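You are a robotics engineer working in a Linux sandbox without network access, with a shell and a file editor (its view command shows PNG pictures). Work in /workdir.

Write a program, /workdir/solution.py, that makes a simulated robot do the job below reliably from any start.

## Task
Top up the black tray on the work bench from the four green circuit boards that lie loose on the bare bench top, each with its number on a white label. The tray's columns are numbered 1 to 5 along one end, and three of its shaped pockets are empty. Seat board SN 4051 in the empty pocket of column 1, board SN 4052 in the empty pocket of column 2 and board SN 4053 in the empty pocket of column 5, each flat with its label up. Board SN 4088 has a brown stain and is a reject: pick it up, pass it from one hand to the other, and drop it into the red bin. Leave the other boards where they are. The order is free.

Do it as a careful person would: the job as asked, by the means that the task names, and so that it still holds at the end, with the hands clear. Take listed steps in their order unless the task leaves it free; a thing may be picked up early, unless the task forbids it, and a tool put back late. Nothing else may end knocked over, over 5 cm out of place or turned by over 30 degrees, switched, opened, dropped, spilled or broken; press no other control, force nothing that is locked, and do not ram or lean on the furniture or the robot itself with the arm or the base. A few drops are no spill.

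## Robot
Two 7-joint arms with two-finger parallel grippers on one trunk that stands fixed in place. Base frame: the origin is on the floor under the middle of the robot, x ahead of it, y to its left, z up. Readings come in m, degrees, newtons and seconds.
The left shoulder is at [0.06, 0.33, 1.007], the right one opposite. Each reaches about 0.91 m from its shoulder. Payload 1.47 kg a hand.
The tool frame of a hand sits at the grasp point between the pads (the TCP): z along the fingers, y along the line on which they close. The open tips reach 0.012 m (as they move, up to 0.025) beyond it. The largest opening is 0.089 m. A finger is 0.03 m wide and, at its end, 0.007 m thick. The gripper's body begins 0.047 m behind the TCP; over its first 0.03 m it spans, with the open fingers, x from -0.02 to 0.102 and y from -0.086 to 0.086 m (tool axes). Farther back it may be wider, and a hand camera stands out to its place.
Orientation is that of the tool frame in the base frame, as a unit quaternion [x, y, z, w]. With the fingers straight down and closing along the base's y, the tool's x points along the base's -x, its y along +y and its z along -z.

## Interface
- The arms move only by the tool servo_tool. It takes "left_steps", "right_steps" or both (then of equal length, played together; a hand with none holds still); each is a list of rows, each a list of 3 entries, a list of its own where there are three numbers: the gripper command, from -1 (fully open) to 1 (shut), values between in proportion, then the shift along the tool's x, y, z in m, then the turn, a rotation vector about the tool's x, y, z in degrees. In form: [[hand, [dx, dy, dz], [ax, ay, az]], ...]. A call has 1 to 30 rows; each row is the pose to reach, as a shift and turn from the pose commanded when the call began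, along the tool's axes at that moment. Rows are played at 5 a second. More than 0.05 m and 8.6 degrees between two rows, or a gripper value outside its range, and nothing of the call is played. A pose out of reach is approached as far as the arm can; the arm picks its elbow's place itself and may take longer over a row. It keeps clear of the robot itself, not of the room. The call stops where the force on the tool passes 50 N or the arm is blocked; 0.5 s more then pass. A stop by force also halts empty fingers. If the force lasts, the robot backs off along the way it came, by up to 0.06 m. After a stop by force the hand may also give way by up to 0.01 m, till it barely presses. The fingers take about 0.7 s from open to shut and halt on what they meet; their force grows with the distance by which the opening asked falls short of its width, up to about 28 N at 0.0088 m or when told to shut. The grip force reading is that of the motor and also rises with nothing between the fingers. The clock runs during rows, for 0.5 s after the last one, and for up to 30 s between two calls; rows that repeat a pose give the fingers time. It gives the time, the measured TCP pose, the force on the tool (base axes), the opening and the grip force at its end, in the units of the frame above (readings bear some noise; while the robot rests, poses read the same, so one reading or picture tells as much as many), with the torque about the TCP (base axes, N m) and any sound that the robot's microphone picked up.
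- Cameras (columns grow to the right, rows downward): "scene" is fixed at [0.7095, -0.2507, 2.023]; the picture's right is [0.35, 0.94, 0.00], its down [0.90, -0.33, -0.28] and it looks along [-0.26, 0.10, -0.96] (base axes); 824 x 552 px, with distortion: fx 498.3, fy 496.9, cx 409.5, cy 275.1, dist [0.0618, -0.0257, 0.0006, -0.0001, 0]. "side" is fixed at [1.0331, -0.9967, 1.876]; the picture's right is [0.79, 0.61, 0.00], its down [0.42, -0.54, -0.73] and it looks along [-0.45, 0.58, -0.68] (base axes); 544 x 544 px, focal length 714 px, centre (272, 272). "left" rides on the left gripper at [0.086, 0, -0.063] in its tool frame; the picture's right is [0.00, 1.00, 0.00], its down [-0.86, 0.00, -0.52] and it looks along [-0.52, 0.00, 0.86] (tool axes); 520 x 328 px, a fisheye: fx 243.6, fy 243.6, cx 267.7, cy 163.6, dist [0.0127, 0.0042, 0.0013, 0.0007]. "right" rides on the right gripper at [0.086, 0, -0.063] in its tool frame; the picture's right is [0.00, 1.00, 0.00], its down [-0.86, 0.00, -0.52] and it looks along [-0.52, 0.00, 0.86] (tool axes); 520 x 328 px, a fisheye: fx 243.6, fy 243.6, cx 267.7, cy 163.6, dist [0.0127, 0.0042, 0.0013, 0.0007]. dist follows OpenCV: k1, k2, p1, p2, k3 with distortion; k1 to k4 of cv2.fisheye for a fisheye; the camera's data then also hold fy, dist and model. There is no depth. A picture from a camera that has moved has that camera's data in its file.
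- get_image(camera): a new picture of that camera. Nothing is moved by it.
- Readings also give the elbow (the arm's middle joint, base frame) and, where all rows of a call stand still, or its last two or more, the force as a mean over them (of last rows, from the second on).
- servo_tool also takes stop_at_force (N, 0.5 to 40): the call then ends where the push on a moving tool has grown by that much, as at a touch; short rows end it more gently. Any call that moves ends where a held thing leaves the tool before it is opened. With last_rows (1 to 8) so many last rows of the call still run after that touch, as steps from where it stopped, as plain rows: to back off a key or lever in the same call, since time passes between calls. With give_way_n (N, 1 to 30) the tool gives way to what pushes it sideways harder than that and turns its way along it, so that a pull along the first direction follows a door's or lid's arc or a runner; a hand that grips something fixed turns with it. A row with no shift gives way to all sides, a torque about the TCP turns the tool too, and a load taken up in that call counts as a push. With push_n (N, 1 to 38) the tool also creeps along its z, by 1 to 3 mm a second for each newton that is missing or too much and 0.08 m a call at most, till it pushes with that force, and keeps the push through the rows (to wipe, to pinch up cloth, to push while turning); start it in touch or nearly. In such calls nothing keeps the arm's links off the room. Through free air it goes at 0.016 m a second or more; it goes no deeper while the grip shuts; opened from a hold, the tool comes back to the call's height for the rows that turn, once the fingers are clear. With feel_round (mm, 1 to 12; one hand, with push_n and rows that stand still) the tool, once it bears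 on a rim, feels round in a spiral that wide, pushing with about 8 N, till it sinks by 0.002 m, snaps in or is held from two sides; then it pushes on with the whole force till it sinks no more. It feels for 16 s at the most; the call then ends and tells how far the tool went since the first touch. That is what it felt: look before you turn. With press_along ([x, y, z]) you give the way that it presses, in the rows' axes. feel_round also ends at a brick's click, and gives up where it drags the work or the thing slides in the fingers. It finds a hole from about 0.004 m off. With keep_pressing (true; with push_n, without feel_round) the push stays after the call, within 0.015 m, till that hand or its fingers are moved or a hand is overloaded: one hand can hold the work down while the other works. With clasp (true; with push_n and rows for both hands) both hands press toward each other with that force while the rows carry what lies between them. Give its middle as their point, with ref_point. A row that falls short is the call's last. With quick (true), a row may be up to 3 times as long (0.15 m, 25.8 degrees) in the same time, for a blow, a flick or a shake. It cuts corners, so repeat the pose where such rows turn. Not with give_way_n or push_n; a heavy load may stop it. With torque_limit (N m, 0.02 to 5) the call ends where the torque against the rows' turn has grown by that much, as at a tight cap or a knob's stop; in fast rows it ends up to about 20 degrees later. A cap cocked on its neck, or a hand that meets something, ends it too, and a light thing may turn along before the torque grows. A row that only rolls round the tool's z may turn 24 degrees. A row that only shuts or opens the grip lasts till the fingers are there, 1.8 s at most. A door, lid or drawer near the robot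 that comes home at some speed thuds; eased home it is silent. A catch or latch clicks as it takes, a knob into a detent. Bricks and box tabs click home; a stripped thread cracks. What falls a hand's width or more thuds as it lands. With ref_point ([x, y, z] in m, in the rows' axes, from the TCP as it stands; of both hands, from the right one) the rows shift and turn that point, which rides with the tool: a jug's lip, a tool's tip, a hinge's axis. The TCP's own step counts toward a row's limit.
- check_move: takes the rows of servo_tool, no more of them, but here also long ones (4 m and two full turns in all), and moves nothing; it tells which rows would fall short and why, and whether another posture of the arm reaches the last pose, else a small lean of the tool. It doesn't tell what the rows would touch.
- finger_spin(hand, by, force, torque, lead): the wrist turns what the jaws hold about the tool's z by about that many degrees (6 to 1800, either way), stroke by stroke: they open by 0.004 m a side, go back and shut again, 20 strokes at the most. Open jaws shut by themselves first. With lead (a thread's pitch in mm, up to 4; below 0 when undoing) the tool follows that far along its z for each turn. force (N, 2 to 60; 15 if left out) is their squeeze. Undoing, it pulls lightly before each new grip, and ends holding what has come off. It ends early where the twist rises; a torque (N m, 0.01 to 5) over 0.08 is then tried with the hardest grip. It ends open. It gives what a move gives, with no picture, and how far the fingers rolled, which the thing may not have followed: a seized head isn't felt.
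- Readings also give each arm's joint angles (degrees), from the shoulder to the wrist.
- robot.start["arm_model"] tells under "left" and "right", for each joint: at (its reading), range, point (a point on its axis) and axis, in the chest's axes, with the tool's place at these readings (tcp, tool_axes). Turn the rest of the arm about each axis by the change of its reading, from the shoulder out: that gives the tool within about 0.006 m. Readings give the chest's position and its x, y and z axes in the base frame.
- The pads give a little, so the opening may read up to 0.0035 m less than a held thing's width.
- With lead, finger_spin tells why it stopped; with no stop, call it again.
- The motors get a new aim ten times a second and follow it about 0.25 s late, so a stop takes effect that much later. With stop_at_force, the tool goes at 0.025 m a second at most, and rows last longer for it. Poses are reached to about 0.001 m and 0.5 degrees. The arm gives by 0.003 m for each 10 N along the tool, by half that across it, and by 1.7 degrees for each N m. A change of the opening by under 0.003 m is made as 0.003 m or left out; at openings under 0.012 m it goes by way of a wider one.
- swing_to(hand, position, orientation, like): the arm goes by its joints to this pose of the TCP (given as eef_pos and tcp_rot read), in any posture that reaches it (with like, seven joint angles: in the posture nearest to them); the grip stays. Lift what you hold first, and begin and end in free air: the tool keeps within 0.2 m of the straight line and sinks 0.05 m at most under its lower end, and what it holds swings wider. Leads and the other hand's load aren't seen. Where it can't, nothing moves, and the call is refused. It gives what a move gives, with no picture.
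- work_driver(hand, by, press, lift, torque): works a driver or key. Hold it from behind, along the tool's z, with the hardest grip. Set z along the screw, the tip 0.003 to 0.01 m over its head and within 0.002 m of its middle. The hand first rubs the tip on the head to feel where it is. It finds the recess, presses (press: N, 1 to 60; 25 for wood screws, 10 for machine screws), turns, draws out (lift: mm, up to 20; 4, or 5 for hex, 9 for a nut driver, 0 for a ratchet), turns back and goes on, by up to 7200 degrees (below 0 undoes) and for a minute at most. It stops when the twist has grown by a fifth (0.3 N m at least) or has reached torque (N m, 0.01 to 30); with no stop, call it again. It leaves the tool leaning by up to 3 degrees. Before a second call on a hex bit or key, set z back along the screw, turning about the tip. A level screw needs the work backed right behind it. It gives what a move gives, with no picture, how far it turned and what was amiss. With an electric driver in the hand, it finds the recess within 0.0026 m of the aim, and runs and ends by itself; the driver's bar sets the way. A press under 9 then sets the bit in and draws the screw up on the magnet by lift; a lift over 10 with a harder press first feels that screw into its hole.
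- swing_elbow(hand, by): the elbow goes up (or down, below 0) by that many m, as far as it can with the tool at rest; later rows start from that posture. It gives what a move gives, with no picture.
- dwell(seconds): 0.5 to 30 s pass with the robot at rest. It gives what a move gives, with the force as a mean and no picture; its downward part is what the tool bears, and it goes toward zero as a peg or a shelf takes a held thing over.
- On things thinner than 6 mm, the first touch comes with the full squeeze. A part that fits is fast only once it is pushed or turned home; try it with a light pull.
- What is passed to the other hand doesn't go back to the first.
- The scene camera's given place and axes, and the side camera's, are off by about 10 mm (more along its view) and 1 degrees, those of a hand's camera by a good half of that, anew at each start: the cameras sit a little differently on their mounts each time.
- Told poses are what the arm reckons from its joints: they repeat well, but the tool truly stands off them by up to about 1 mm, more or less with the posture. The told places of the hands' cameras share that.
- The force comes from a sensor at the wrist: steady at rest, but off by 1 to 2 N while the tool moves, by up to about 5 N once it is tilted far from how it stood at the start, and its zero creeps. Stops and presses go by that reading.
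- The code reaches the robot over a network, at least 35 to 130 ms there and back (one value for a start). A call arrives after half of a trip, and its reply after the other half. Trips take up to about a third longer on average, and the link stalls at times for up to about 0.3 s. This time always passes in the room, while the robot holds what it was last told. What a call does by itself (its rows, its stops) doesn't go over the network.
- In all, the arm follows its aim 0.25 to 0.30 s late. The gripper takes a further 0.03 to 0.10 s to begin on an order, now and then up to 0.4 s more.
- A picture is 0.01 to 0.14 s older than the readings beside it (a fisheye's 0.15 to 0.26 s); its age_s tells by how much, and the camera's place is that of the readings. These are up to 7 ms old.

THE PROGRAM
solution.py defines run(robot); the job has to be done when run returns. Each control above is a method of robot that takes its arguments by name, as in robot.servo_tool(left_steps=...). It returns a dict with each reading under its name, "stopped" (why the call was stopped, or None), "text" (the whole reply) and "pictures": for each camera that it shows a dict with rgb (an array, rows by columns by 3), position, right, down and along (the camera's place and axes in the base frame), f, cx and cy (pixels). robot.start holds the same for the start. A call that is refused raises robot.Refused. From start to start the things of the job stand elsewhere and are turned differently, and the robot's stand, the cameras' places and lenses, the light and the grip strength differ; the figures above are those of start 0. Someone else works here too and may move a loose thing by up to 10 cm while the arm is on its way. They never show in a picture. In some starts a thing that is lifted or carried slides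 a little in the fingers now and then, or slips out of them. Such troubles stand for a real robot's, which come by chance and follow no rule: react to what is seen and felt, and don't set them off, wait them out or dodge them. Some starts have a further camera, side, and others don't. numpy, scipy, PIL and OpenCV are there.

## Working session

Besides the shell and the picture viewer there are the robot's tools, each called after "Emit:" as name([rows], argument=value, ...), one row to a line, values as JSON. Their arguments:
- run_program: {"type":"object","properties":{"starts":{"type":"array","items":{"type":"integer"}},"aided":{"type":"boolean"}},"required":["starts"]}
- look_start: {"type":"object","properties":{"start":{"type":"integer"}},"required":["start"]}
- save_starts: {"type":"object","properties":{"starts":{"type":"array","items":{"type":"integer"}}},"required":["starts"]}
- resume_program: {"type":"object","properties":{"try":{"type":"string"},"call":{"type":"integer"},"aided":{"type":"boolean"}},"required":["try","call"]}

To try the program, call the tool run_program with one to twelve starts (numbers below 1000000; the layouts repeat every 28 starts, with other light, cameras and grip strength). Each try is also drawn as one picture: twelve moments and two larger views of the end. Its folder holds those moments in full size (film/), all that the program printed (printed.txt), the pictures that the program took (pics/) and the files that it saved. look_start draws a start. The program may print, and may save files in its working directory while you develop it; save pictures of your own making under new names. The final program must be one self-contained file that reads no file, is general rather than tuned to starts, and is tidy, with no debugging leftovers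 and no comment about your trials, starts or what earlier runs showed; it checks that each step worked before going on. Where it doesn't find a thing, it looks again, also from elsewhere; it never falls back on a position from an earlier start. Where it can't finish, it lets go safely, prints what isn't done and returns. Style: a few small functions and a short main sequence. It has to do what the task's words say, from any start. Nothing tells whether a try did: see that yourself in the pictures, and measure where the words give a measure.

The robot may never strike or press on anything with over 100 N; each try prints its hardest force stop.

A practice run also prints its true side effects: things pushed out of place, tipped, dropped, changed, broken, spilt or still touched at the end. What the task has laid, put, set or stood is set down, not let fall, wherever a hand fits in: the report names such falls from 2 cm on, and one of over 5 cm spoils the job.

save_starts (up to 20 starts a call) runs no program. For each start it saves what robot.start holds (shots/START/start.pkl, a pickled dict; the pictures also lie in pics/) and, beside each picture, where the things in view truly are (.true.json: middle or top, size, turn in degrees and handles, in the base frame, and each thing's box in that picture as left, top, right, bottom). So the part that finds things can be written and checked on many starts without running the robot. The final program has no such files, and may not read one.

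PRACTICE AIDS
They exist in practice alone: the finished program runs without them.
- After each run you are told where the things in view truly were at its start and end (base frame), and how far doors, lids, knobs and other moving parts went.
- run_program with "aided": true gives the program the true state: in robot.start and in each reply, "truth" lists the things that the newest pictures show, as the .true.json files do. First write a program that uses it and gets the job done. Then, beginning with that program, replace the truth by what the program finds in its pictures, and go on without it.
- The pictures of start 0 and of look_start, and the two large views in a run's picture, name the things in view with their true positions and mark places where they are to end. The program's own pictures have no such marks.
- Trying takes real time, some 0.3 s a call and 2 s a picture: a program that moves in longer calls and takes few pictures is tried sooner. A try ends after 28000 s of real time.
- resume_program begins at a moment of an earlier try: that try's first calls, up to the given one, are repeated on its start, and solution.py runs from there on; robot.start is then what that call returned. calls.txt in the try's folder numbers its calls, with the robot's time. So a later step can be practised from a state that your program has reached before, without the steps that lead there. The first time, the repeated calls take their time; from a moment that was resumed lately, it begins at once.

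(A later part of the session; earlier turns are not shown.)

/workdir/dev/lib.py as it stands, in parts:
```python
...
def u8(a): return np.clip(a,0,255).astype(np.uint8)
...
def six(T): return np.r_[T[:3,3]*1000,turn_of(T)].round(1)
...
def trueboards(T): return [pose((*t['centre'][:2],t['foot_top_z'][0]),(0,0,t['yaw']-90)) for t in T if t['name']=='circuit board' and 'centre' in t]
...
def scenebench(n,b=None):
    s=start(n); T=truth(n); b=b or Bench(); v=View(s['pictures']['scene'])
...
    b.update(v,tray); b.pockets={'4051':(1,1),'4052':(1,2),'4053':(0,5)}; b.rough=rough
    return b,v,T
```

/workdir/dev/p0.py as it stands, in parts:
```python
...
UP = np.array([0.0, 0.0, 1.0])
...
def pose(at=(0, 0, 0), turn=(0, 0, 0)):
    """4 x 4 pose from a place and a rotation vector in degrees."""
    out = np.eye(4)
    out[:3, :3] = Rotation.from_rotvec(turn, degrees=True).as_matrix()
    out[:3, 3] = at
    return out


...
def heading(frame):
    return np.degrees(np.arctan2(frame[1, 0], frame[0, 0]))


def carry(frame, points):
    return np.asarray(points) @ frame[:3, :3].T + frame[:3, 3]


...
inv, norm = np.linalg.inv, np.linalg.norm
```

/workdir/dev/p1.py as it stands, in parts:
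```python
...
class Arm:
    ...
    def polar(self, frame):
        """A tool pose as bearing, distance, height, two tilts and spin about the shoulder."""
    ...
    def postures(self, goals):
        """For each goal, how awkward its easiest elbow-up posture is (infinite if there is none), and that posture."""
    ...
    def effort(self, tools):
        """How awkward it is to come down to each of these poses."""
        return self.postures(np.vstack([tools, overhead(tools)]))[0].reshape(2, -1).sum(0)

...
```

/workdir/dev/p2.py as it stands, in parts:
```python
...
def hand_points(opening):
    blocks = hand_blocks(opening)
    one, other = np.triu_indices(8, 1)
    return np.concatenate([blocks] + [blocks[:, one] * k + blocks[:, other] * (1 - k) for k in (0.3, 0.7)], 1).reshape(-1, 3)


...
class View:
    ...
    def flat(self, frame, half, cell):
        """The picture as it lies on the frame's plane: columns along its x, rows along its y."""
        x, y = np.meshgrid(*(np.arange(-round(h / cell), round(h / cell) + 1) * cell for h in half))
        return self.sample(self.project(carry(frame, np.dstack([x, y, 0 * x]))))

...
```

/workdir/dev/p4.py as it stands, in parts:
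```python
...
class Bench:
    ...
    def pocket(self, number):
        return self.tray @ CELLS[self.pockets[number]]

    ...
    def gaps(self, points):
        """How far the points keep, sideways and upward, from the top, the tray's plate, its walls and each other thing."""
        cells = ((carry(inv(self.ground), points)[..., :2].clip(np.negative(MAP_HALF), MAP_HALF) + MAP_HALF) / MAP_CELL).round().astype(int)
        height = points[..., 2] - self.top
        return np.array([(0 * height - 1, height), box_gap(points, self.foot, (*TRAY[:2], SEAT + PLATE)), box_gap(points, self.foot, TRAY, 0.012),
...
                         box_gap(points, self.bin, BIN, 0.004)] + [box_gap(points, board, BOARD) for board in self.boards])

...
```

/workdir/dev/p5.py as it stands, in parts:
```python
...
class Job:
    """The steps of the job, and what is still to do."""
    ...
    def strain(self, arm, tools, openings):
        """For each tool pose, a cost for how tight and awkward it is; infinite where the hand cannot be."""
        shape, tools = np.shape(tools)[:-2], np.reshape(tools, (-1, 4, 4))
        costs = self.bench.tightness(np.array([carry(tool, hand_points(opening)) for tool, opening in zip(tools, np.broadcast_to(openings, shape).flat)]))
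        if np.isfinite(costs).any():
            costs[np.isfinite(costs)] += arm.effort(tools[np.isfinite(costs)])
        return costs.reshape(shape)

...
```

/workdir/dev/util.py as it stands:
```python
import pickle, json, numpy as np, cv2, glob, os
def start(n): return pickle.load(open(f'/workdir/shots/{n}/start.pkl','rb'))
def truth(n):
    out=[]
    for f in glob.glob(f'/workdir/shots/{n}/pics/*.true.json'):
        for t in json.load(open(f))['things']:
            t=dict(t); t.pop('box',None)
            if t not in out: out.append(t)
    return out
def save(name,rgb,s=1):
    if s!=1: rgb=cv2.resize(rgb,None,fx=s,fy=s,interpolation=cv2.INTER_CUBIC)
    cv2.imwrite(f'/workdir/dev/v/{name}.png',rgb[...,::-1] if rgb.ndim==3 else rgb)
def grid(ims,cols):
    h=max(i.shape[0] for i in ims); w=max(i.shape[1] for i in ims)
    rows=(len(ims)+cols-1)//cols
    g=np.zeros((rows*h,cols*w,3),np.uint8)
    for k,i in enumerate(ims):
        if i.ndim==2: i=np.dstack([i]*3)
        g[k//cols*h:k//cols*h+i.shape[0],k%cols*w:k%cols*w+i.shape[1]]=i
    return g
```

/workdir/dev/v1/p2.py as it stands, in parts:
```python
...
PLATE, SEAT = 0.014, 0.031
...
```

```bash
cd /workdir/dev; cat p3.py p4.py
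```

```text
def blur(picture, width):
    return cv2.GaussianBlur(picture, (0, 0), width)


@functools.cache
def board_templates(cell, step, label_side):
    """A board at each turn: its greenness, its brightness, and what it covers."""
    middle, half = 150, round(0.057 / cell)
    top = np.zeros((2 * middle + 1, 2 * middle + 1, 3), np.float32)
    for corners, colour in [(OUTLINE, (1, 0.65, 1))] + [(corners, (0, light, 1)) for corners, _, light in PARTS.values() if label_side]:
        cv2.fillPoly(top, [np.round(2 * np.array(corners) + middle).astype(np.int32)], colour)
    top = blur(top, 1600 * cell)
    turned = []
    for turn in range(0, 360, step):
        warp = cv2.getRotationMatrix2D((middle, middle), -turn, 0.0005 / cell)
        warp[:, 2] += half - middle
        turned.append(cv2.warpAffine(top, warp, (2 * half + 1, 2 * half + 1)))
    green, light, cover = np.moveaxis(turned, -1, 0)
    return green, light / np.maximum(cover, 0.01), cover


def likeness(patches, templates, weights):
    """Weighted correlation of each patch with each template."""
    patches, templates, weights = (np.reshape(stack, (len(stack), np.size(templates[0]))) for stack in (patches, templates, weights))
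    weights = weights / weights.sum(1, keepdims=True)
    templates = templates - (templates * weights).sum(1, keepdims=True)
    spread = np.square(patches) @ weights.T - np.square(patches @ weights.T)
    return patches @ (templates * weights).T / np.sqrt((spread + 2e-4) * (np.square(templates) * weights).sum(1))


def spot_boards(view, plane, half, least=0.55):
    """Rough poses of the boards that lie on this plane round its origin, the clearest first."""
    cell, step = 0.003, 6
    green, light, cover = board_templates(cell, step, view.faces(plane))
    rim = len(cover[0]) // 2
    colours, seen = view.flat(plane @ pose(PCB * UP), np.ceil(np.divide(half, cell) + rim) * cell, cell / 2)
    colours = blur(colours * seen[..., None], 1)[::2, ::2]
    maps = np.float32([colours @ GREEN / (blur(colours @ LIGHT, 3) + 0.1), colours @ LIGHT])
    greenish = (blur(maps[0], 5) - blur(maps[0], 16) > 0.012) & (cv2.dilate(blur(maps[0], 3), np.ones((25, 25))) < 0.6)
    rows, columns = np.nonzero(greenish[rim:-rim, rim:-rim])
    patches = np.lib.stride_tricks.sliding_window_view(maps, cover[0].shape, (1, 2))[:, rows, columns]
    scores = likeness(patches[0], green, np.array([cv2.dilate(one, np.ones((5, 5))) for one in cover]))
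    if view.faces(plane):
        scores = np.minimum(scores, likeness(patches[1], light, cover ** 4))
    places = cell * np.column_stack([columns + rim - maps.shape[2] // 2, rows + rim - maps.shape[1] // 2, 0 * rows])
    boards = []
    while len(rows) and scores.max() > least:
        place, turn = np.unravel_index(scores.argmax(), scores.shape)
        boards.append(plane @ pose(places[place], turn * step * UP))
        scores[norm(places - places[place], axis=1) < 0.035] = 0
    return boards


def spot_tray(view, plane, half):
    """Rough pose of the tray, from the grid of its boards, whose size also corrects the camera's distance."""
    boards = spot_boards(view, plane, half)
    places = np.array([board[:3, 3] for board in boards])
    cells = np.array([cell[:3, 3] for cell in CELLS.values()])
    votes = []
    for board, cell in itertools.product(boards, CELLS.values()):
        expected = carry(board @ inv(cell), cells)
        apart = norm(expected[:, None] - places, axis=2)
        filled = apart.min(1) < 0.025
        votes.append((filled.sum() - 0.7 * (view.sees(expected) & ~filled).sum(), filled, apart.argmin(1)))
    if not votes or max(vote[0] for vote in votes) < 4:
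        raise Trouble("the tray is not in view")
    _, filled, nearest = max(votes, key=lambda vote: vote[0])
    warp = cv2.estimateAffinePartial2D(cells[filled, :2].copy(), places[nearest[filled], :2].copy(), ransacReprojThreshold=0.012)[0]
    middle = np.append(warp[:, 2], plane[2, 3])
    view.camera[:3, 3] = middle + (view.camera[:3, 3] - middle) / norm(warp[:, 0])
    return pose(middle, heading(warp) * UP)


def spot_bin(view, centre, half):
    """Pose of the red bin's foot, x along its length."""
    cell, turns = 0.003, np.arange(0, 180, 4)
    colours, seen = view.flat(pose(centre + BIN[2] * UP), half, cell)
    colours = blur(colours, 1)
    red = np.float32(seen * np.where(colours[..., 0] - colours[..., 1:].max(2) > 0.25 * colours[..., 0] + 0.03, 1, -1))
    around = cell * np.dstack([*np.meshgrid(*[np.arange(-35, 36)] * 2), np.zeros((71, 71))])
    scores = np.array([cv2.filter2D(red, -1, np.float32(box_gap(around, pose(turn=turn * UP), BIN)[0] < 0), borderType=cv2.BORDER_CONSTANT) for turn in turns])
    if scores.max() * cell ** 2 < 0.3 * BIN[0] * BIN[1]:
        raise Trouble("the red bin is not in view")
    turn, row, column = np.unravel_index(scores.argmax(), scores.shape)
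    return pose(centre + cell * np.array([column - red.shape[1] // 2, row - red.shape[0] // 2, 0]), turns[turn] * UP)


def fit_tray(view, rough):
    """The pose of the tray that a close picture shows within a few centimetres of this one."""
    for along, across, enough in ((1, 0, 0.66), (4, 2, 0.55)):
        guesses = [rough @ pose((0.009 * x, 0.012 * y, 0)) for x in range(-along, along + 1) for y in range(-across, across + 1)]
        tray, share = max((view.fit(TRAY_EDGES, guess, [8, 8, 15, 1, 1, 2], (10, 6, 4, 2.5, 2)) for guess in guesses), key=lambda fit: fit[1])
        if share > enough:
            return view.fit(TRAY_EDGES, tray, [8, 8, 8, 1, 1, 2], (3, 2))[0]
    raise Trouble("the tray is not where it was expected")


def green_area(view, frame, half):
    """How many square centimetres of this rectangle show the green of a board."""
    colours, seen = view.flat(frame, half, 0.002)
    return 0.04 * (seen & (blur(colours, 1) @ GREEN > 0.15 * blur(colours, 1) @ LIGHT + 0.03)).sum()


def match_board(view, guess):
    """The board's pose near this guess that suits the picture best, and how well it does."""
    if view.faces(guess):
        board, _ = view.fit(BOARD_EDGES, guess, [5, 5, 6, 6, 6, 5], (14, 10, 6, 4, 2.5, 2))
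        return view.fit(BOARD_EDGES, board, [5, 5, 5, 4, 4, 5], (3, 2))
    board, share = view.fit(BACK_EDGES, guess, [5, 5, 0.5, 0.5, 0.5, 5], (14, 10, 6, 4, 2.5, 2))
    return board, share * green_area(view, board @ pose((0.016, 0, 0)), (0.024, 0.024)) / 25 - 0.15


def fit_board(view, guesses):
    """The pose of the board that the picture shows near one of these poses."""
    board, share = max((match_board(view, guess) for guess in guesses), key=lambda fit: fit[1])
    if share < 0.5:
        raise Trouble("the board is not where it was expected")
    return board


def read_label(view, board):
    """For each number, how badly it fits the board's label and stain; a far view counts for little."""
    label, seen = view.flat(board @ pose((0.036, 0.0144, PCB), 90 * UP), (0.0052, 0.0031), 0.0001)
    chip, chip_seen = view.flat(board @ pose((0.0123, 0.0031, 0.0026)), (0.004, 0.004), 0.001)
    stained = (chip[..., 0] - chip[..., 2]).mean() > 0.25 * chip.mean()
    weight = np.clip((0.19 - gap(view.camera, board @ pose((0.036, 0.0144, 0)))[0]) / 0.05, 0.2, 1)
    misfits = []
    for number in NUMBERS:
        ink = np.zeros(seen.shape, np.float32)
        cv2.polylines(ink, [np.reshape(STROKES[digit], (-1, 2)) + (x, 31) for digit, x in zip(number[1:], (19, 52, 85))], False, 1, 4)
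        match = max(cv2.matchTemplate(np.float32(-label @ LIGHT), blur(ink, width)[5:-5, 12:-4], cv2.TM_CCOEFF_NORMED).max() for width in (2.5, 3.5, 4.5, 6))
        misfits.append(seen.all() * weight * np.log(1 - match ** 2) + chip_seen.all() * (stained != (number == REJECT)))
    return np.array(misfits)


def empty_pockets(view, tray):
    """For each board that is to be seated, the cell of its column that shows no board."""
    pockets = {}
    for number, column in COLUMNS.items():
        places = [tray @ CELLS[row, column] @ pose((0.016, 0, 0)) for row in range(4)]
        empty = [row for row, place in enumerate(places) if view.sees(place[None, :3, 3]) and green_area(view, place, (0.024, 0.024)) < 1.2]
        if len(empty) != 1:
            raise Trouble(f"column {column} does not show one empty pocket")
        pockets[number] = empty[0], column
    return pockets


# ---------------------------------------------------------------- the bench

CLUTTER_HEIGHT, MAP_CELL, MAP_HALF = 0.1, 0.004, (0.52, 0.96)


class Bench:
    """What stands on the bench, as last seen."""

    def __init__(self):
        self.tray = pose((0.6, 0, BENCH_HEIGHT + SEAT), 180 * UP)
        self.ground = self.bin = self.clutter = self.last_place = None
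        self.boards, self.pockets = [], {}

    @property
    def top(self):
        return self.tray[2, 3] - SEAT

    @property
    def foot(self):
        return self.tray @ pose((0.006, 0, -SEAT))

    def pocket(self, number):
        return self.tray @ CELLS[self.pockets[number]]

    def cell_of(self, board):
        """The cell in whose pocket the board lies flat, if any."""
        for cell, place in CELLS.items():
            if np.abs(carry(inv(self.tray @ place) @ board, BOARD_CORNERS) - BOARD_CORNERS).max() < 0.006:
                return cell

    def update(self, view, tray):
        """Takes the bin, the boards on the bare top and all other things from the scene picture."""
        self.tray = tray
        ground = self.ground = pose(tray[:3, 3] - SEAT * UP, heading(tray) * UP)
        self.bin = spot_bin(view, ground[:3, 3], (0.7, 0.7))
        self.boards = [board for board in spot_boards(view, ground, MAP_HALF) if box_gap(board[:3, 3], self.foot, TRAY)[0] > 0]
        colours, seen = view.flat(ground, MAP_HALF, MAP_CELL / 2)
        red, _, blue = cv2.split(np.log(blur(colours, 1.2)[::2, ::2].clip(0.03)))
        rows, columns = np.indices(red.shape) * MAP_CELL
        points = carry(ground, np.dstack([columns - MAP_HALF[0], rows - MAP_HALF[1], 0 * rows]))
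        unknown = cv2.erode(np.uint8(seen[::2, ::2]), np.ones((5, 5))) > 0
        for frame, size, margin in [(self.foot, TRAY, 0.03), (self.bin, BIN, 0.025)] + [(board, BOARD, 0.012) for board in self.boards]:
            unknown &= box_gap(points, frame, size)[0] > margin
        beside_tray = unknown & (box_gap(points, self.foot, (TRAY[0], TRAY[1] + 0.4, 0))[0] < 0)
        shade, tint = (value - np.percentile(value[beside_tray], 60) for value in (red, red - blue))
        sharp = (cv2.morphologyEx(shade, cv2.MORPH_GRADIENT, np.ones((3, 3))) > 0.17) & (cv2.dilate(tint, np.ones((5, 5))) < 0.2)
        taken = cv2.morphologyEx(np.uint8(unknown & (sharp | (shade < -0.38) | (tint < -0.12))), cv2.MORPH_CLOSE, np.ones((21, 21)))
        taken = cv2.morphologyEx(taken, cv2.MORPH_OPEN, np.ones((5, 5)))
        self.clutter = MAP_CELL * (cv2.distanceTransform(1 - taken, cv2.DIST_L2, 5) - cv2.distanceTransform(taken, cv2.DIST_L2, 5))

    def gaps(self, points):
        """How far the points keep, sideways and upward, from the top, the tray's plate, its walls and each other thing."""
        cells = ((carry(inv(self.ground), points)[..., :2].clip(np.negative(MAP_HALF), MAP_HALF) + MAP_HALF) / MAP_CELL).round().astype(int)
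        height = points[..., 2] - self.top
        return np.array([(0 * height - 1, height), box_gap(points, self.foot, (*TRAY[:2], SEAT + PLATE)), box_gap(points, self.foot, TRAY, 0.012),
                         (self.clutter[cells[..., 1], cells[..., 0]], height - CLUTTER_HEIGHT),
                         box_gap(points, self.bin, BIN, 0.004)] + [box_gap(points, board, BOARD) for board in self.boards])

    def low_way(self, tools, held, via):
        """The poses, shifted so that the held board goes by this point and passes just safely over what is in its way."""
        middles = (tools @ held)[:, :2, 3]
        corners = np.array([middles[0], middles[0] if via is None else via[:2], middles[-1]])
        far = np.cumsum([0, *norm(np.diff(corners, axis=0), axis=1) + 1e-6])
        tools[:, :2, 3] += np.transpose([np.interp(np.linspace(0, far[-1], len(tools)), far, line) for line in corners.T]) - middles
        lifts = np.zeros(len(tools)) - 1
        for points, margin in ((hand_points(0.04), 0.012), (carry(held, BOARD_CORNERS), 0.028)):
            beside, above = self.gaps(carry_each(tools, points)).swapaxes(0, 1)
            lifts = np.maximum(lifts, np.where(beside < 0.018, margin - above, -1).max((0, 2)))
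        lifts[[0, -1]] = lifts[[0, -1]].clip(0)
        steps = np.arange(len(tools))
        tools[:, 2, 3] = (tools[:, 2, 3] + lifts - 0.006 * np.abs(steps - steps[:, None])).max(1)
        return tools

    def tightness(self, points):
        """For each set of points, a cost that grows as it nears anything; what is only roughly known counts more."""
        gaps = self.gaps(points).max(1).min(-1)
        room = np.minimum(gaps[2], (gaps[3:].min(0) + 0.003) / 4)
        return np.where((room > 0.0005) & (gaps[:2].min(0) > -0.0005), (0.003 / room) ** 2, np.inf)

    def planes(self, at):
        """Planes near this point on which a board may lie: flat on something, upside down, or leaning on the tray's wall."""
        x, y, _ = carry(inv(self.foot), at)
        levels = [pose((*at[:2], self.top + height)) for height in (0, SEAT + PLATE, BIN[2])]
        wall = self.foot @ pose((x, np.sign(y) * (TRAY[1] / 2 - 0.006), TRAY[2]), -90 * np.sign(y) * UP + 90 * UP)
        slopes = [wall @ pose(turn=(tilt, 0, 0)) for tilt in (-70, -55, -40, 20, 35, 50)]
        return levels + [level @ pose(0.011 * UP, (180, 0, 0)) for level in levels[:2]] + slopes

    def loose_board(self, view, at):
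        """The board near this point that the picture shows best, leaving out those that filled the tray from the start."""
        fits = [match_board(view, guess) for plane in self.planes(at) if view.faces(plane) == (plane[2, 2] > 0)
                for guess in spot_boards(view, plane, (0.14, 0.14), 0.4)]
        fits = [(board, share) for board, share in fits if share > 0.5 and self.cell_of(board) in (None, *self.pockets.values())]
        return max(fits, key=lambda fit: fit[1] - 3 * norm((fit[0][:3, 3] - at)[:2]))[0] if fits else None

    def free_places(self, board, distances):
        """Level poses round this board, on its support and away from the bench's edge, each with the room round it."""
        support = self.top + (SEAT + PLATE) * (box_gap(board[:3, 3], self.foot, TRAY)[0] < -0.006)
        places = np.array([(*board[:2, 3] + distance * np.array([np.cos(a), np.sin(a)]), support) for distance in distances for a in np.arange(8) * np.pi / 4])
        beside, above = self.gaps(places + 0.002 * UP).swapaxes(0, 1)
        room = np.minimum(np.where(above < 0, beside, 1).min(0), TRAY[0] / 2 - carry(inv(self.foot), places)[:, 0])
        return [(pose(places[k]), room[k]) for k in np.argsort(-room) if room[k] > 0.02]

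    def in_bin(self, view):
        """Whether the picture shows a board inside the bin and not across its rim."""
        inside, around = (green_area(view, self.bin @ pose(BIN[2] * UP), np.divide(BIN[:2], 2) + margin) for margin in (0.004, 0.018))
        return inside > 8 and around - inside < 1


# ---------------------------------------------------------------- grips

def tips_at(point, yaw, lean, opening):
    """Tool pose that puts the finger tips on this point; as it leans more, their lower corner."""
    corner = -0.015 * np.sign(lean)
    shift = corner * max(0, 1 - abs(lean) / 45) ** 2
    return pose(point) @ pointing_down(yaw) @ pose((shift, 0, 0), (0, lean, 0)) @ pose((-corner, 0, -tip_reach(opening)))


def aimed(at, distance, yaw, lean):
    """Tool pose whose camera has this point at that distance, a little above the middle of its picture."""
    turned = pointing_down(yaw, lean)
    return pose(at - carry(turned, np.array([0.086, 0, -0.063]) + distance * np.array([-0.326, 0, 0.946]))) @ turned


def stances(places, yaws, pitches):
    """Board poses over each place, turned and pitched, with their lowest corner at its height."""
    turns = [pose(turn=yaw * UP) @ pose(turn=(0, pitch, 0)) for yaw in yaws for pitch in pitches]
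    return np.array([place @ pose(-carry(turn, BOARD_CORNERS)[:, 2].min() * UP) @ turn for place in places for turn in turns])


# Ways to hold a board: the tool's pose on it, the width between the fingers, and a cost.
CONNECTOR_GRIPS = [(tips_at((*CONNECTOR, height), yaw, lean, width), width, cost + shallow + (lean / 25) ** 2)
                   for yaw, width, cost in ((0, 0.035, 0), (90, 0.018, 1), (-90, 0.018, 1), (180, 0.035, 2))
                   for lean in range(-30, 50, 10) for height, shallow in ((0.007, 0), (0.0095, 3))]
UNDERSIDE_GRIPS = [(pose(turn=(180, 0, 0)) @ tips_at(point, yaw, 55, width), width, 0)
                   for point, yaw, width in (((0.024, 0, -0.009), 180, 0.058), ((-0.026, 0.0095, -0.009), 0, 0.039))]
EDGE_GRIP = pose((0.012 + tip_reach(BOARD[1]), 0, 0.001)) @ pointing_down(180, 90)
```

```bash
cd /workdir/dev; cat p5.py; cat lib.py; cat t_plan.py; cat t_cl.py
```

```text
# ---------------------------------------------------------------- the job

Plan = collections.namedtuple("Plan", "cost arm board grip width goal")


class Job:
    """The steps of the job, and what is still to do."""

    def __init__(self, robot):
        readings = dict(robot.start)
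        self.robot, self.bench = robot, Bench()
        self.arms = [Arm(robot, readings, self.bench, name) for name in ("left", "right")]
        self.todo, self.places, self.setbacks, self.passed_to = set(NUMBERS), [], 0, None
        self.chance = np.random.default_rng(0)

    def other(self, arm):
        return self.arms[arm is self.arms[0]]

    def easiest(self, costs, what):
        """Index of the lowest cost; after setbacks, other good choices get their turn."""
        costs = np.array(costs) + self.chance.uniform(0, 0.3 * min(self.setbacks, 6), np.shape(costs))
        if not np.isfinite(costs).any():
            raise Trouble(f"there is no way to {what}")
        return np.unravel_index(costs.argmin(), costs.shape)

    def strain(self, arm, tools, openings):
        """For each tool pose, a cost for how tight and awkward it is; infinite where the hand cannot be."""
        shape, tools = np.shape(tools)[:-2], np.reshape(tools, (-1, 4, 4))
        costs = self.bench.tightness(np.array([carry(tool, hand_points(opening)) for tool, opening in zip(tools, np.broadcast_to(openings, shape).flat)]))
        if np.isfinite(costs).any():
            costs[np.isfinite(costs)] += arm.effort(tools[np.isfinite(costs)])
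        return costs.reshape(shape)

    def park(self, arm, spin=0):
        """Takes the arm aside, clear of the bench and of the scene camera's view."""
        ahead = 15 * round(heading(self.bench.tray @ pose(turn=180 * UP)) / 15)
        arm.travel(arm.placed(ahead - 90 * arm.sense, 0.33, BENCH_HEIGHT + 0.3, 0, 0, spin))

    def look_at(self, at, distances):
        """A picture of this point, taken by the handier camera from one of these distances."""
        views = [(distance, aimed(at, distance, yaw, lean)) for distance in distances for yaw in range(0, 360, 24) for lean in (-10, 0, 15, 30, 45)]
        distances, tools = zip(*[view for view in views if carry(view[1], hand_points(0.089))[:, 2].min() > at[2] + 0.02])
        side, choice = self.easiest([self.strain(arm, tools, 0.089) + 40 * np.array(distances) + [1.5 * far + abs(spin) / 400 for _, far, *_, spin in map(arm.polar, tools)]
                                     for arm in self.arms], "look there")
        arm = self.arms[side]
        self.park(self.other(arm))
        if arm.grip > -1:
            arm.set_opening(0.089)
        arm.reach(tools[choice])
        return arm.look()

    def scene(self):
        """The scene picture with both arms aside, and roughly where it shows the tray."""
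        for arm in self.arms:
            for spin in (0, 60, -60, 120):
                if arm.gauged < 0.75 and arm.grip == -1:
                    self.park(arm, spin)
                    arm.look()
            self.park(arm)
        view = View(self.robot.get_image(camera="scene")["pictures"]["scene"])
        return view, spot_tray(view, pose((0.55, 0, BENCH_HEIGHT + SEAT)), (0.6, 0.95))

    def survey(self):
        """Finds the tray, its empty pockets and the bin, and lists the places where a loose board may lie."""
        bench = self.bench
        view, rough = self.scene()
        if not near(bench.tray, rough, 1, 8):
            bench.tray = rough
            view, rough = self.scene()
        bench.update(view, rough)
        tray = fit_tray(self.look_at(carry(rough, (0.1, 0, 0)), [0.23]), rough)
        view.camera = tray @ inv(rough) @ view.camera
        bench.update(view, tray)
        bench.pockets = bench.pockets or empty_pockets(view, tray)
        if self.passed_to and bench.in_bin(view):
            self.done(REJECT)
        seen = sorted((board[:3, 3] for board in bench.boards), key=lambda at: box_gap(at, bench.foot, TRAY)[0] + self.chance.uniform(0, 0.02 * self.setbacks))
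        elsewhere = carry(tray, [(0.12, -0.1, 0), (0.12, 0.1, 0), (0.16, -0.3, 0), (-0.05, 0.3, 0), (0.16, -0.55, 0), (-0.05, 0.1, 0), (0.16, 0.3, 0), (-0.15, 0.45, 0)])
        self.places = [at for at in (bench.last_place, *seen, *elsewhere) if at is not None]
        bench.last_place = None

    def done(self, number):
        self.todo.discard(number)
        self.bench.last_place = None
        if number == REJECT:
            self.passed_to = None

    def identify(self, board):
        """The board's exact pose from close by, and its number."""
        misfits = np.array([0 if number in self.todo else 0.5 for number in NUMBERS])
        for _ in range(3):
            view = self.look_at(carry(board, (0.02, 0.004, 0)), (0.105, 0.12, 0.135, 0.15, 0.18))
            board = fit_board(view, [board])
            misfits = misfits + read_label(view, board)
            if np.diff(np.sort(misfits))[0] > 0.15:
                return board, NUMBERS[misfits.argmin()]
            self.setbacks += 1
        raise Trouble("the label cannot be read")

    def drops(self):
        """Poses low in the bin in which to let the reject go, and their costs."""
        goals = stances([self.bench.bin @ pose(height * UP) for height in (0.02, 0.04, 0.065)], (0, 180), (0, -45, -65))
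        return goals, np.repeat([0, 2, 6], 6)

    def meetings(self, taker):
        """Poses low over the tray in which this arm can take the board by its edges, and their costs."""
        places = [pose(carry(self.bench.tray, (x, y, PLATE + 0.03))) for x in (0.15, 0.07) for y in (-0.08, 0, 0.08)]
        goals = stances(places, 90 * (taker is self.arms[0]) - 90 * (taker is self.arms[1]) + np.arange(-60, 61, 20), (-25, -45))
        costs = self.strain(taker, goals @ EDGE_GRIP, 0.089) + taker.effort(goals @ EDGE_GRIP @ pose(-0.1 * UP))
        costs += 8 * np.maximum(0.62, [taker.polar(goal)[1] for goal in goals]) - 5
        costs += self.strain(taker, self.drops()[0] @ EDGE_GRIP, 0.068).min()
        return goals[np.argsort(costs)[:16]], np.sort(costs)[:16]

    def goals(self, arm, board, number):
        """Where this arm may take the board, and the costs; a board without a number lies upside down."""
        if number is None:
            return stances([place for place, _ in self.bench.free_places(board, (0.04, 0.1))[:3]] or [board], range(0, 360, 30), (-70, 70)), 0
        if number != REJECT:
            return np.array([self.bench.pocket(number) @ pose(0.008 * UP)]), 0
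        return self.drops() if arm is self.passed_to else self.meetings(self.other(arm))

    def plan(self, arm, board, number, boards):
        """The best way for this arm to take the board from one of these poses, which come with costs."""
        grips, widths, costs = map(np.array, zip(*(CONNECTOR_GRIPS if number else UNDERSIDE_GRIPS)))
        if number == REJECT and arm is not self.passed_to:
            costs = np.where(carry_each(grips, hand_points(0.04))[..., 0].max(1) < 0.085, costs, np.inf)
        poses, extra = map(np.array, zip(*boards))
        starts = self.strain(arm, poses[:, None] @ grips, widths + 0.016) + costs + extra[:, None]
        good = np.argsort(starts.min(0))[:12 if number == REJECT else None]
        if not np.isfinite(starts).any():
            return Plan(np.inf, arm, *[None] * 4)
        goals, costs = self.goals(arm, board, number)
        totals = starts[:, good, None] + self.strain(arm, goals @ grips[good, None], widths[good, None] + 0.01) + costs
        start, grip, goal = self.easiest(totals.clip(max=99), "take the board")
        return Plan(totals[start, grip, goal], arm, poses[start], grips[good[grip]], widths[good[grip]], goals[goal])

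    def hover(self, arm, board, grip, opening):
        """Brings the hand over its place on the board, and gives the board's pose as seen from there."""
        self.park(self.other(arm))
        arm.travel(board @ grip)
        arm.set_opening(opening)
        arm.reach(pose(0.025 * UP) @ board @ grip)
        seen = fit_board(arm.look(), [board])
        if not near(board, seen, 0.01, 10):
            raise Trouble("the board is not where it was expected")
        return seen

    def slide(self, board, goal):
        """Slides the board to the goal under a finger tip."""
        at = carry(board, (0.006, 0.004, 0.004 * (board[2, 2] > 0)))
        tools = np.array([tips_at(at, yaw, lean, 0) for yaw in range(0, 360, 30) for lean in (0, -15, 15, 30)])
        shift = pose(np.append(goal[:2, 3], board[2, 3]), (heading(goal) - heading(board)) * UP) @ pose(-board[:3, 3])
        side, choice = self.easiest([self.strain(arm, [tools, shift @ tools], 0).sum(0) + [0, 1, 1, 2] * 12 for arm in self.arms], "free the board")
        arm, tool = self.arms[side], tools[choice]
        tool = self.hover(arm, board, inv(board) @ tool, 0) @ inv(board) @ tool
        self.bench.last_place = goal[:3, 3]
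        arm.move(pose(-0.015 * UP) @ tool, touch=3)
        arm.move(shift @ pose(-0.001 * UP) @ arm.tool, touch=12, push_n=6, press_along=(-arm.tool[2, :3]).tolist())
        arm.move(pose(0.03 * UP) @ arm.tool)
        self.places.insert(0, goal[:3, 3])

    def pick(self, plan):
        """Lifts the board as planned, and checks how it is held."""
        arm = plan.arm
        board = self.hover(arm, plan.board, plan.grip, plan.width + 0.016)
        if not arm.move(board @ plan.grip, touch=4) and not near(arm.tool, board @ plan.grip, 0.003, 3):
            raise Trouble("the fingers met something")
        self.bench.last_place = board[:3, 3]
        arm.take(board, plan.width)
        arm.move(pose(0.028 * UP) @ arm.tool)
        arm.check_hold()

    def convey(self, arm, goal):
        """Carries the board to above a pose over the tray, crossing the wall squarely."""
        tray = self.bench.tray
        arm.travel(goal @ inv(arm.held), carry(tray, carry(inv(tray), (arm.tool @ arm.held)[:3, 3]).clip((0, -0.13, 0), (0.168, 0.13, 0))))

    def align(self, arm, number):
        """Measures board and pocket in one picture; gives the board's pose in its pocket."""
        view = arm.check_hold()
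        view.hide(arm.tool @ arm.held, [BOARD_CORNERS])
        self.bench.tray = fit_tray(view, self.bench.tray)
        return inv(self.bench.pocket(number)) @ arm.tool @ arm.held

    def seat(self, arm, number):
        """Lowers the board into its pocket till the finger tips meet the tray, and lets it go."""
        def above(height):
            return self.bench.pocket(number) @ pose(height * UP) @ inv(arm.held)

        self.convey(arm, self.bench.pocket(number) @ pose(0.025 * UP))
        self.align(arm, number)
        for _ in range(5):
            arm.move(above(0.025), touch=4)
            if not near(self.align(arm, number), pose(0.025 * UP), 0.0015, 1.5):
                continue
            arm.move(above(PLATE - carry(inv(arm.held), hand_blocks(arm.read("opening")))[..., 2].min()), touch=3)
            arm.check_hold()
            if carry(inv(self.bench.pocket(number)) @ arm.tool @ arm.held, BOARD_CORNERS[::2])[:, 2].max() < PLATE - 0.0015:
                break
        else:
            raise Trouble(f"board SN {number} does not go into its pocket")
        arm.release()
        arm.move(pose(0.03 * UP) @ arm.tool)
        pocket = self.bench.pocket(number)
        if self.bench.cell_of(fit_board(arm.look(), [pocket, pocket @ pose(0.008 * UP)])) != self.bench.pockets[number]:
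            raise Trouble(f"board SN {number} does not lie flat in its pocket")

    def hand_over(self, giver, meeting):
        """The other hand takes the board by its edges, from the label's end."""
        taker = self.other(giver)
        self.convey(giver, meeting)
        taker.set_opening(0.089)
        taker.travel(giver.tool @ giver.held @ EDGE_GRIP @ pose(-0.1 * UP))
        giver.check_hold()
        board = giver.tool @ giver.held
        taker.move(board @ EDGE_GRIP @ pose(-0.045 * UP))
        if not taker.move(board @ EDGE_GRIP, touch=5):
            raise Trouble("the taking hand met something")
        taker.take(board, BOARD[1])
        self.passed_to = taker
        giver.release(0.016)
        giver.move(giver.tool @ pose(-0.05 * UP))
        self.park(giver)
        taker.check_hold()

    def discard(self, arm):
        """Lets the board go low inside the bin."""
        def low():
            goals, costs = self.drops()
            tools = goals @ inv(arm.held)
            return tools[self.easiest(self.strain(arm, tools, 0.068) + costs + [gap(arm.tool, tool)[1] / 90 for tool in tools], "reach the bin")]

        arm.travel(pose(0.07 * UP) @ low())
        view = arm.look()
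        view.hide(arm.tool @ arm.held, [BOARD_CORNERS])
        self.bench.bin = spot_bin(view, self.bench.bin[:3, 3], (0.22, 0.22))
        arm.reach(low())
        arm.release()
        self.park(arm)
        if not self.bench.in_bin(self.look_at(self.bench.bin[:3, 3] + BIN[2] * UP, [0.2])):
            raise Trouble("the reject is not in the bin")

    def turn_over(self, arm, goal):
        """Stands the board on one end, leaning label up, and lets it lie down."""
        arm.travel(goal @ inv(arm.held))
        arm.move(pose(-0.01 * UP) @ goal @ inv(arm.held), touch=3)
        arm.release(0.05)
        arm.move(pose(0.05 * UP) @ arm.tool)
        self.places.insert(0, goal[:3, 3])

    def handle(self, board):
        """Takes one loose board a step further: frees it, turns it over, seats it or discards it."""
        bench = self.bench
        bench.boards = [other for other in bench.boards if gap(other, board)[0] > 0.04]
        board, number = self.identify(board) if board[2, 2] > 0 else (board, None)
        if number in COLUMNS and bench.cell_of(board) == bench.pockets[number]:
            return self.done(number)
        arms = [self.passed_to] if self.passed_to and number not in COLUMNS else self.arms
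        plan = min((self.plan(arm, board, number, [(board, 0)]) for arm in arms), key=lambda plan: plan.cost)
        if plan.cost > 14:
            level = pose(turn=heading(board) * UP) @ (np.eye(4) if number else pose(0.011 * UP, (180, 0, 0)))
            freed = [(place @ pose(turn=turn * UP) @ level, 7 + abs(turn) / 30 - 50 * min(room, 0.08)) for place, room in bench.free_places(board, [0.045])[:4] for turn in (0, -35, 35)]
            if number in COLUMNS and near(board, bench.pocket(number), 0.015, 15):
                return self.slide(board, bench.pocket(number))
            better = min([self.plan(arm, board, number, freed) for arm in arms if freed] + [plan], key=lambda plan: plan.cost)
            if better is not plan or not np.isfinite(plan.cost):
                if not freed:
                    raise Trouble("the board is hemmed in")
                return self.slide(board, better.board if np.isfinite(better.cost) else freed[0][0])
        self.pick(plan)
        if number is None:
            return self.turn_over(plan.arm, plan.goal)
        if number != REJECT:
            self.seat(plan.arm, number)
        else:
            if plan.arm is not self.passed_to:
                self.hand_over(plan.arm, plan.goal)
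            self.discard(self.passed_to)
        self.done(number)

    def step(self):
        """Looks at the next place, and handles the board that lies there."""
        if not self.places:
            return self.survey()
        at = np.append(self.places.pop(0)[:2], self.bench.top + 0.03)
        board = self.bench.loose_board(self.look_at(at, [0.2]), at)
        if board is not None:
            self.handle(board)

    def let_go(self):
        """Sets a board that is still held down where it was taken, and lifts both hands clear."""
        for arm in sorted(self.arms, key=lambda arm: arm.held is not None):
            if arm.held is not None:
                arm.travel(arm.took_at)
                arm.move(pose(-0.06 * UP) @ arm.took_at, touch=3)
            if arm.grip == 1:
                arm.release(0.012)
            self.park(arm)


def run(robot):
    job, upset = Job(robot), False
    for _ in range(70):
        try:
            if upset or not job.todo:
                job.let_go()
            if not job.todo:
                break
            upset = False
            job.step()
        except (Trouble, robot.Refused) as trouble:
            print(f"Trying again: {trouble}")
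            job.places, job.setbacks, upset = [], job.setbacks + 1, True
    for number in sorted(job.todo):
        print(f"Not done: board SN {number}")
from util import *
for _k in range(6): exec(open(f'/workdir/dev/p{_k}.py').read())
np.set_printoptions(precision=4,suppress=True,linewidth=160)
def u8(a): return np.clip(a,0,255).astype(np.uint8)
def toolof(rd,h): return pose(rd[h+'_eef_pos'],Rotation.from_quat(rd[h+'_tcp_rot']).as_rotvec(degrees=True))
def six(T): return np.r_[T[:3,3]*1000,turn_of(T)].round(1)
def draw(v,model,frame,s=2,reach=2):
    im=cv2.resize(u8(v.rgb*200*(0.6+0.4*v.clear[...,None])),None,fx=s,fy=s,interpolation=cv2.INTER_CUBIC)
    n,o,st,seen=v.edge_offsets(model,frame,reach); px=v.project(carry(frame,model[:,0]))
    for p,a,b,c in zip(px,o,st,seen):
        if c: cv2.circle(im,tuple(int(round(x)) for x in (p+.5)*s-.5),1,(0,0,255) if abs(a)<.9 and b>.01 else (255,0,0),-1)
    return im
def truetray(T):
    t=[t for t in T if t['name']=='station tray pocket B1'][0]
    return pose(t['top'],(0,0,t['yaw']-90))@inv(CELLS[1,1])
def log(run): return pickle.load(open(f'/workdir/runs/{run}/log.pkl','rb'))
def trueboards(T): return [pose((*t['centre'][:2],t['foot_top_z'][0]),(0,0,t['yaw']-90)) for t in T if t['name']=='circuit board' and 'centre' in t]
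def pic(p): return {**{k:(np.array(v) if isinstance(v,list) else v) for k,v in json.load(open(p+'.json')).items()},'rgb':cv2.imread(p+'.png')[...,::-1].copy()}
def scenebench(n,b=None):
    s=start(n); T=truth(n); b=b or Bench(); v=View(s['pictures']['scene'])
    rough=spot_tray(v,pose((.55,0,.88+SEAT)),(.6,.95)); tray=truetray(T); v.camera=tray@inv(rough)@v.camera
    b.update(v,tray); b.pockets={'4051':(1,1),'4052':(1,2),'4053':(0,5)}; b.rough=rough
    return b,v,T
from lib import *
import sys,time
class R: pass
class Stop(Exception): pass
def one(n):
    r=R(); r.start=start(n); job=Job(r); b,v,T=scenebench(n,job.bench)
    boards=sorted([x for x in trueboards(T) if x[2,3]<.89],key=lambda x:carry(inv(b.tray),x[:3,3])[1]); out=[]; t0=time.time()
    def pick(p): 
        g=inv(b.tray)@p.goal
        raise Stop(f"{p.arm.name[0]} {round(heading(p.grip)):4d}/{round(np.degrees(np.arcsin(p.grip[2,0]))):3d} {p.cost:4.1f}"+(f" at {six(g)[:2]} y{round(heading(p.goal))} p{round(np.degrees(np.arcsin(g[2,0])))}" if num=='4088' else ''))
    def hover(arm,board,grip,opening): raise Stop(f"SLIDE {arm.name[0]} {round(np.degrees(np.arcsin((board@grip)[2,0])))}")
    job.pick=pick; job.hover=hover
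    for B,num in zip(boards,('4088','4051','4051','4053')):
        job.identify=lambda x:(x,num); b.boards=boards if num!='4088' else []
        try: job.handle(B)
        except (Stop,Trouble) as e: out.append(f'{num[2:]} {e}'.ljust(18))
    return f'{n:2d} '+' | '.join(out[::-1])+f' {time.time()-t0:.0f}s'
from multiprocessing import Pool
for line in Pool(4).map(one,list(map(int,sys.argv[1:])) or range(28)): print(line)
from lib import *
import sys,time
ims=[]
for n in range(28):
    t0=time.time(); b,v,T=scenebench(n); dt=time.time()-t0
    tb=[x for x in trueboards(T) if x[2,3]<.89]
    try: ep=empty_pockets(v,b.tray)==b.pockets
    except Trouble: ep='?'
    print(n,'rough',six(inv(b.tray)@b.rough)[[0,1,5]],len(b.boards),[round(1000*min(norm((x-y)[:2,3]) for y in tb)) for x in b.boards],ep,round(dt,1))
    F=b.tray@pose((0.1,0,-SEAT),(0,0,90)); c=.004
    im,seen=v.flat(F,(.76,.32),c); im=u8(im*200*seen[...,None]).copy()
    x,y=np.meshgrid(np.arange(-190,191)*c,np.arange(-80,81)*c); d=b.gaps(carry(F,np.dstack([x,y,0*x])))[3,0]
    im[d<0]=im[d<0]*[.6,.4,.4]+[100,0,0]
    im=im[::-1].copy(); cv2.putText(im,str(n),(5,20),0,.7,(255,255,0),2); ims.append(im)
save('g',grid(ims,4))
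```

```bash
cd /workdir/dev; cat > t_cl2.py <<'E'
from lib import *
import sys,time
ims=[]
for n in map(int,sys.argv[1:]):
    b,v,T=scenebench(n)
    F=b.tray@pose((0.1,0,-SEAT),(0,0,90)); c=.0015
    im,seen=v.flat(F,(.76,.32),c); im=u8(im*200*seen[...,None]).copy()
    h,w=seen.shape
    x,y=np.meshgrid((np.arange(w)-w//2)*c,(np.arange(h)-h//2)*c); d=b.gaps(carry(F,np.dstack([x,y,0*x])))[3,0]
    im[np.abs(d)<0.0045]=[255,0,0]
    im=im[::-1].copy(); cv2.putText(im,str(n),(5,20),0,.7,(255,255,0),2); ims.append(im)
save('g',grid(ims,1))
E
python t_cl2.py 16 20; python t_plan.py 16 20
```

```text
16 53 there is no way to free the board | 51 l   90/ 10  1.5 | 51 l    0/-10  0.7 | 88 l    0/  0  1.3 at [150.   0.] y-50 p45 8s
20 53 l   90/ 40  4.5 | 51 there is no way to free the board | 51 l   90/  0  2.0 | 88 l   90/ 10  5.7 at [150.  80.] y-130 p45 4s
```

View /workdir/dev/v/g.png

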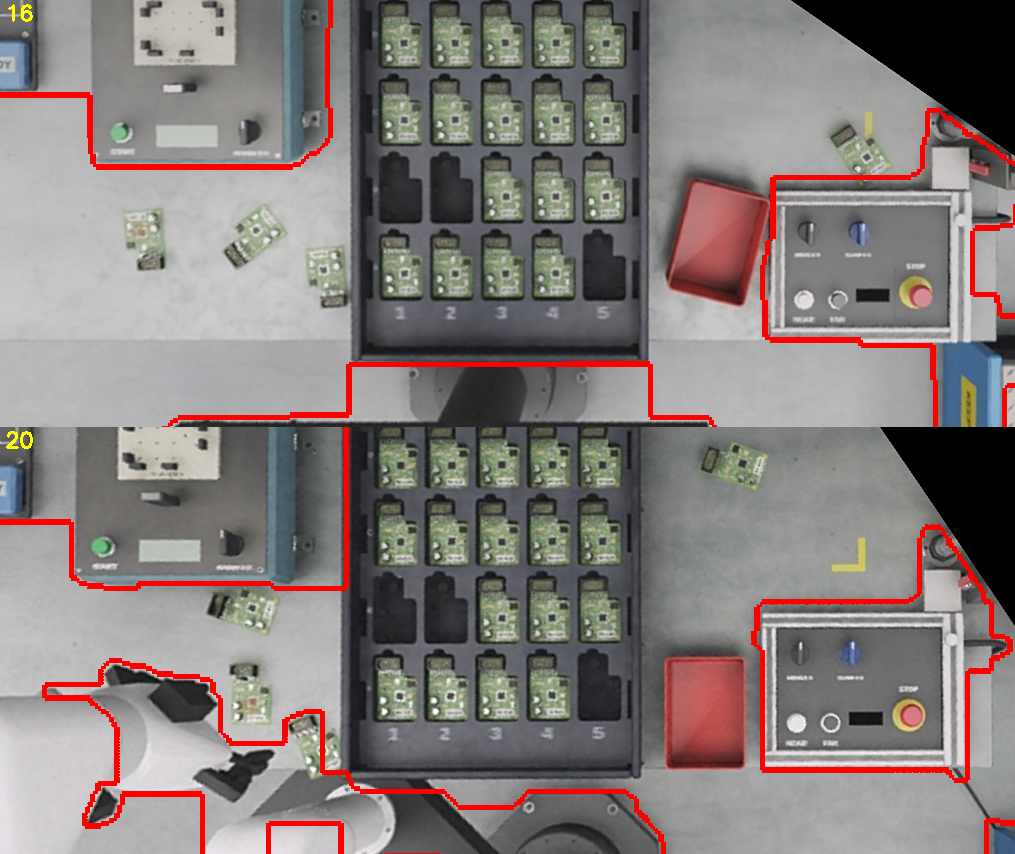

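```bash
cd /workdir/dev; cat > t_why2.py <<'E'
from lib import *
import sys
class R: pass
n=int(sys.argv[1]); r=R(); r.start=start(n); job=Job(r); b,v,T=scenebench(n,job.bench)
for t in T: print(t['name'], {k:t[k] for k in t if k not in('name','box')}) if 'pocket' not in t['name'] and t['name']!='circuit board' else 0
boards=sorted([x for x in trueboards(T) if x[2,3]<.89],key=lambda x:carry(inv(b.tray),x[:3,3])[1]); B=boards[int(sys.argv[2])]
print(six(B), six(b.tray)); b.boards=[x for x in boards if x is not B]
for arm in job.arms[1:]:
  print(arm.polar(B))
  for g,w,c in CONNECTOR_GRIPS[::2]:
    t=B@g; e=arm.effort(t[None])[0]; e0=arm.postures(t[None])[0][0]
    gp=b.gaps(carry(t,hand_points(w+.016))[None]).max(1).min(-1)[:,0]
    t2=b.pocket('4053')@pose(.008*UP)@g
    print(round(heading(g)),round(np.degrees(np.arcsin(g[2,0]))),round(e0,1),round(e,1),(gp*1000).round(0), job.strain(arm,t2[None],w+.01).round(1))
E
python t_why2.py 16 3
```

```text
rework bin {'centre': [0.534, -0.449, 0.91], 'size': [0.16, 0.115, 0.06], 'yaw': 166.0, 'tilt': 0, 'foot_top_z': [0.88, 0.94]}
tester power switch {'centre': [0.697, 0.21, 0.966], 'handles': [[0.697, 0.21, 0.973]], 'moves': 'turns', 'axis': [0.0, 0.0, -1.0], 'pivot': [0.697, 0.21, 0.955], 'now': 0.0, 'shut_open': [0.0, 90.0]}
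[ 661. -668.  880.   -0.   -0. -147.] [ 666. -138.  911.   -0.   -0. -180.]
[ -29.3389    0.6896    0.88      0.        0.     -117.6611]
0 -30 0.2 0.4 [  8. 241. 241. -55.  75. 969. 785. 705.] [1.]
0 -20 0.1 0.2 [  8. 235. 235. -45.  75. 964. 780. 700.] [1.6]
0 -10 0.1 inf [  9. 230. 230. -26.  75. 959. 776. 697.] [2.7]
0 0 0.5 inf [  9. 223. 223.  -9.  75. 955. 773. 694.] [3.4]
0 10 inf inf [  9. 204. 204.   5.  75. 943. 766. 691.] [3.]
0 20 inf inf [  8. 185. 185.  16.  77. 929. 756. 683.] [2.9]
0 30 inf inf [  8. 167. 167.  28.  80. 918. 748. 676.] [2.5]
0 40 inf inf [  8. 150. 150.  28.  85. 908. 741. 672.] [2.4]
90 -30 inf inf [  7. 258. 258.  20. 122. 991. 811. 733.] [0.8]
90 -20 inf inf [  7. 258. 258.  16. 118. 991. 810. 732.] [0.3]
90 -10 inf inf [  7. 244. 244.   8. 102. 976. 795. 716.] [0.2]
90 0 0.5 inf [  8. 223. 223.   4.  89. 958. 778. 701.] [0.]
90 10 0.0 0.3 [  7. 197. 193.  -4.  72. 925. 745. 667.] [0.1]
90 20 0.1 0.2 [  7. 180. 164.  -8.  57. 894. 712. 634.] [0.3]
90 30 0.2 0.3 [  7. 157. 136. -12.  41. 865. 682. 603.] [0.3]
90 40 0.2 0.5 [  7. 127. 111. -16.  28. 838. 655. 575.] [0.4]
-90 -30 0.2 0.3 [  7. 157. 136. -16.  10. 865. 682. 603.] [0.4]
-90 -20 0.1 0.2 [  7. 171. 164. -20.  22. 894. 712. 634.] [0.3]
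-90 -10 0.0 0.3 [  7. 182. 182. -16.  32. 910. 726. 647.] [0.1]
-90 0 0.5 inf [  8. 194. 194.  -8.  42. 923. 739. 660.] [0.]
-90 10 inf inf [  7. 203. 203.   8.  52. 932. 749. 670.] [0.2]
-90 20 inf inf [  7. 215. 215.  16.  68. 945. 763. 684.] [0.3]
-90 30 inf inf [  7. 232. 232.  20.  87. 962. 781. 702.] [0.4]
-90 40 inf inf [  7. 251. 251.  23. 109. 983. 801. 723.] [0.5]
180 -30 inf inf [  8. 167. 167.  28.  80. 918. 748. 676.] [0.1]
180 -20 inf inf [  8. 185. 185.  28.  77. 929. 756. 683.] [0.1]
180 -10 inf inf [  9. 204. 204.  22.  75. 943. 766. 691.] [0.1]
180 0 0.5 inf [  9. 219. 219.  11.  75. 955. 773. 694.] [0.]
180 10 0.1 inf [  9. 224. 224.   2.  75. 959. 776. 697.] [0.1]
180 20 0.1 0.2 [  8. 233. 233. -10.  75. 964. 780. 700.] [0.1]
180 30 0.2 0.4 [  8. 241. 241. -24.  75. 969. 785. 705.] [0.2]
180 40 0.3 0.5 [  8. 248. 248. -32.  77. 975. 790. 710.] [0.3]
```

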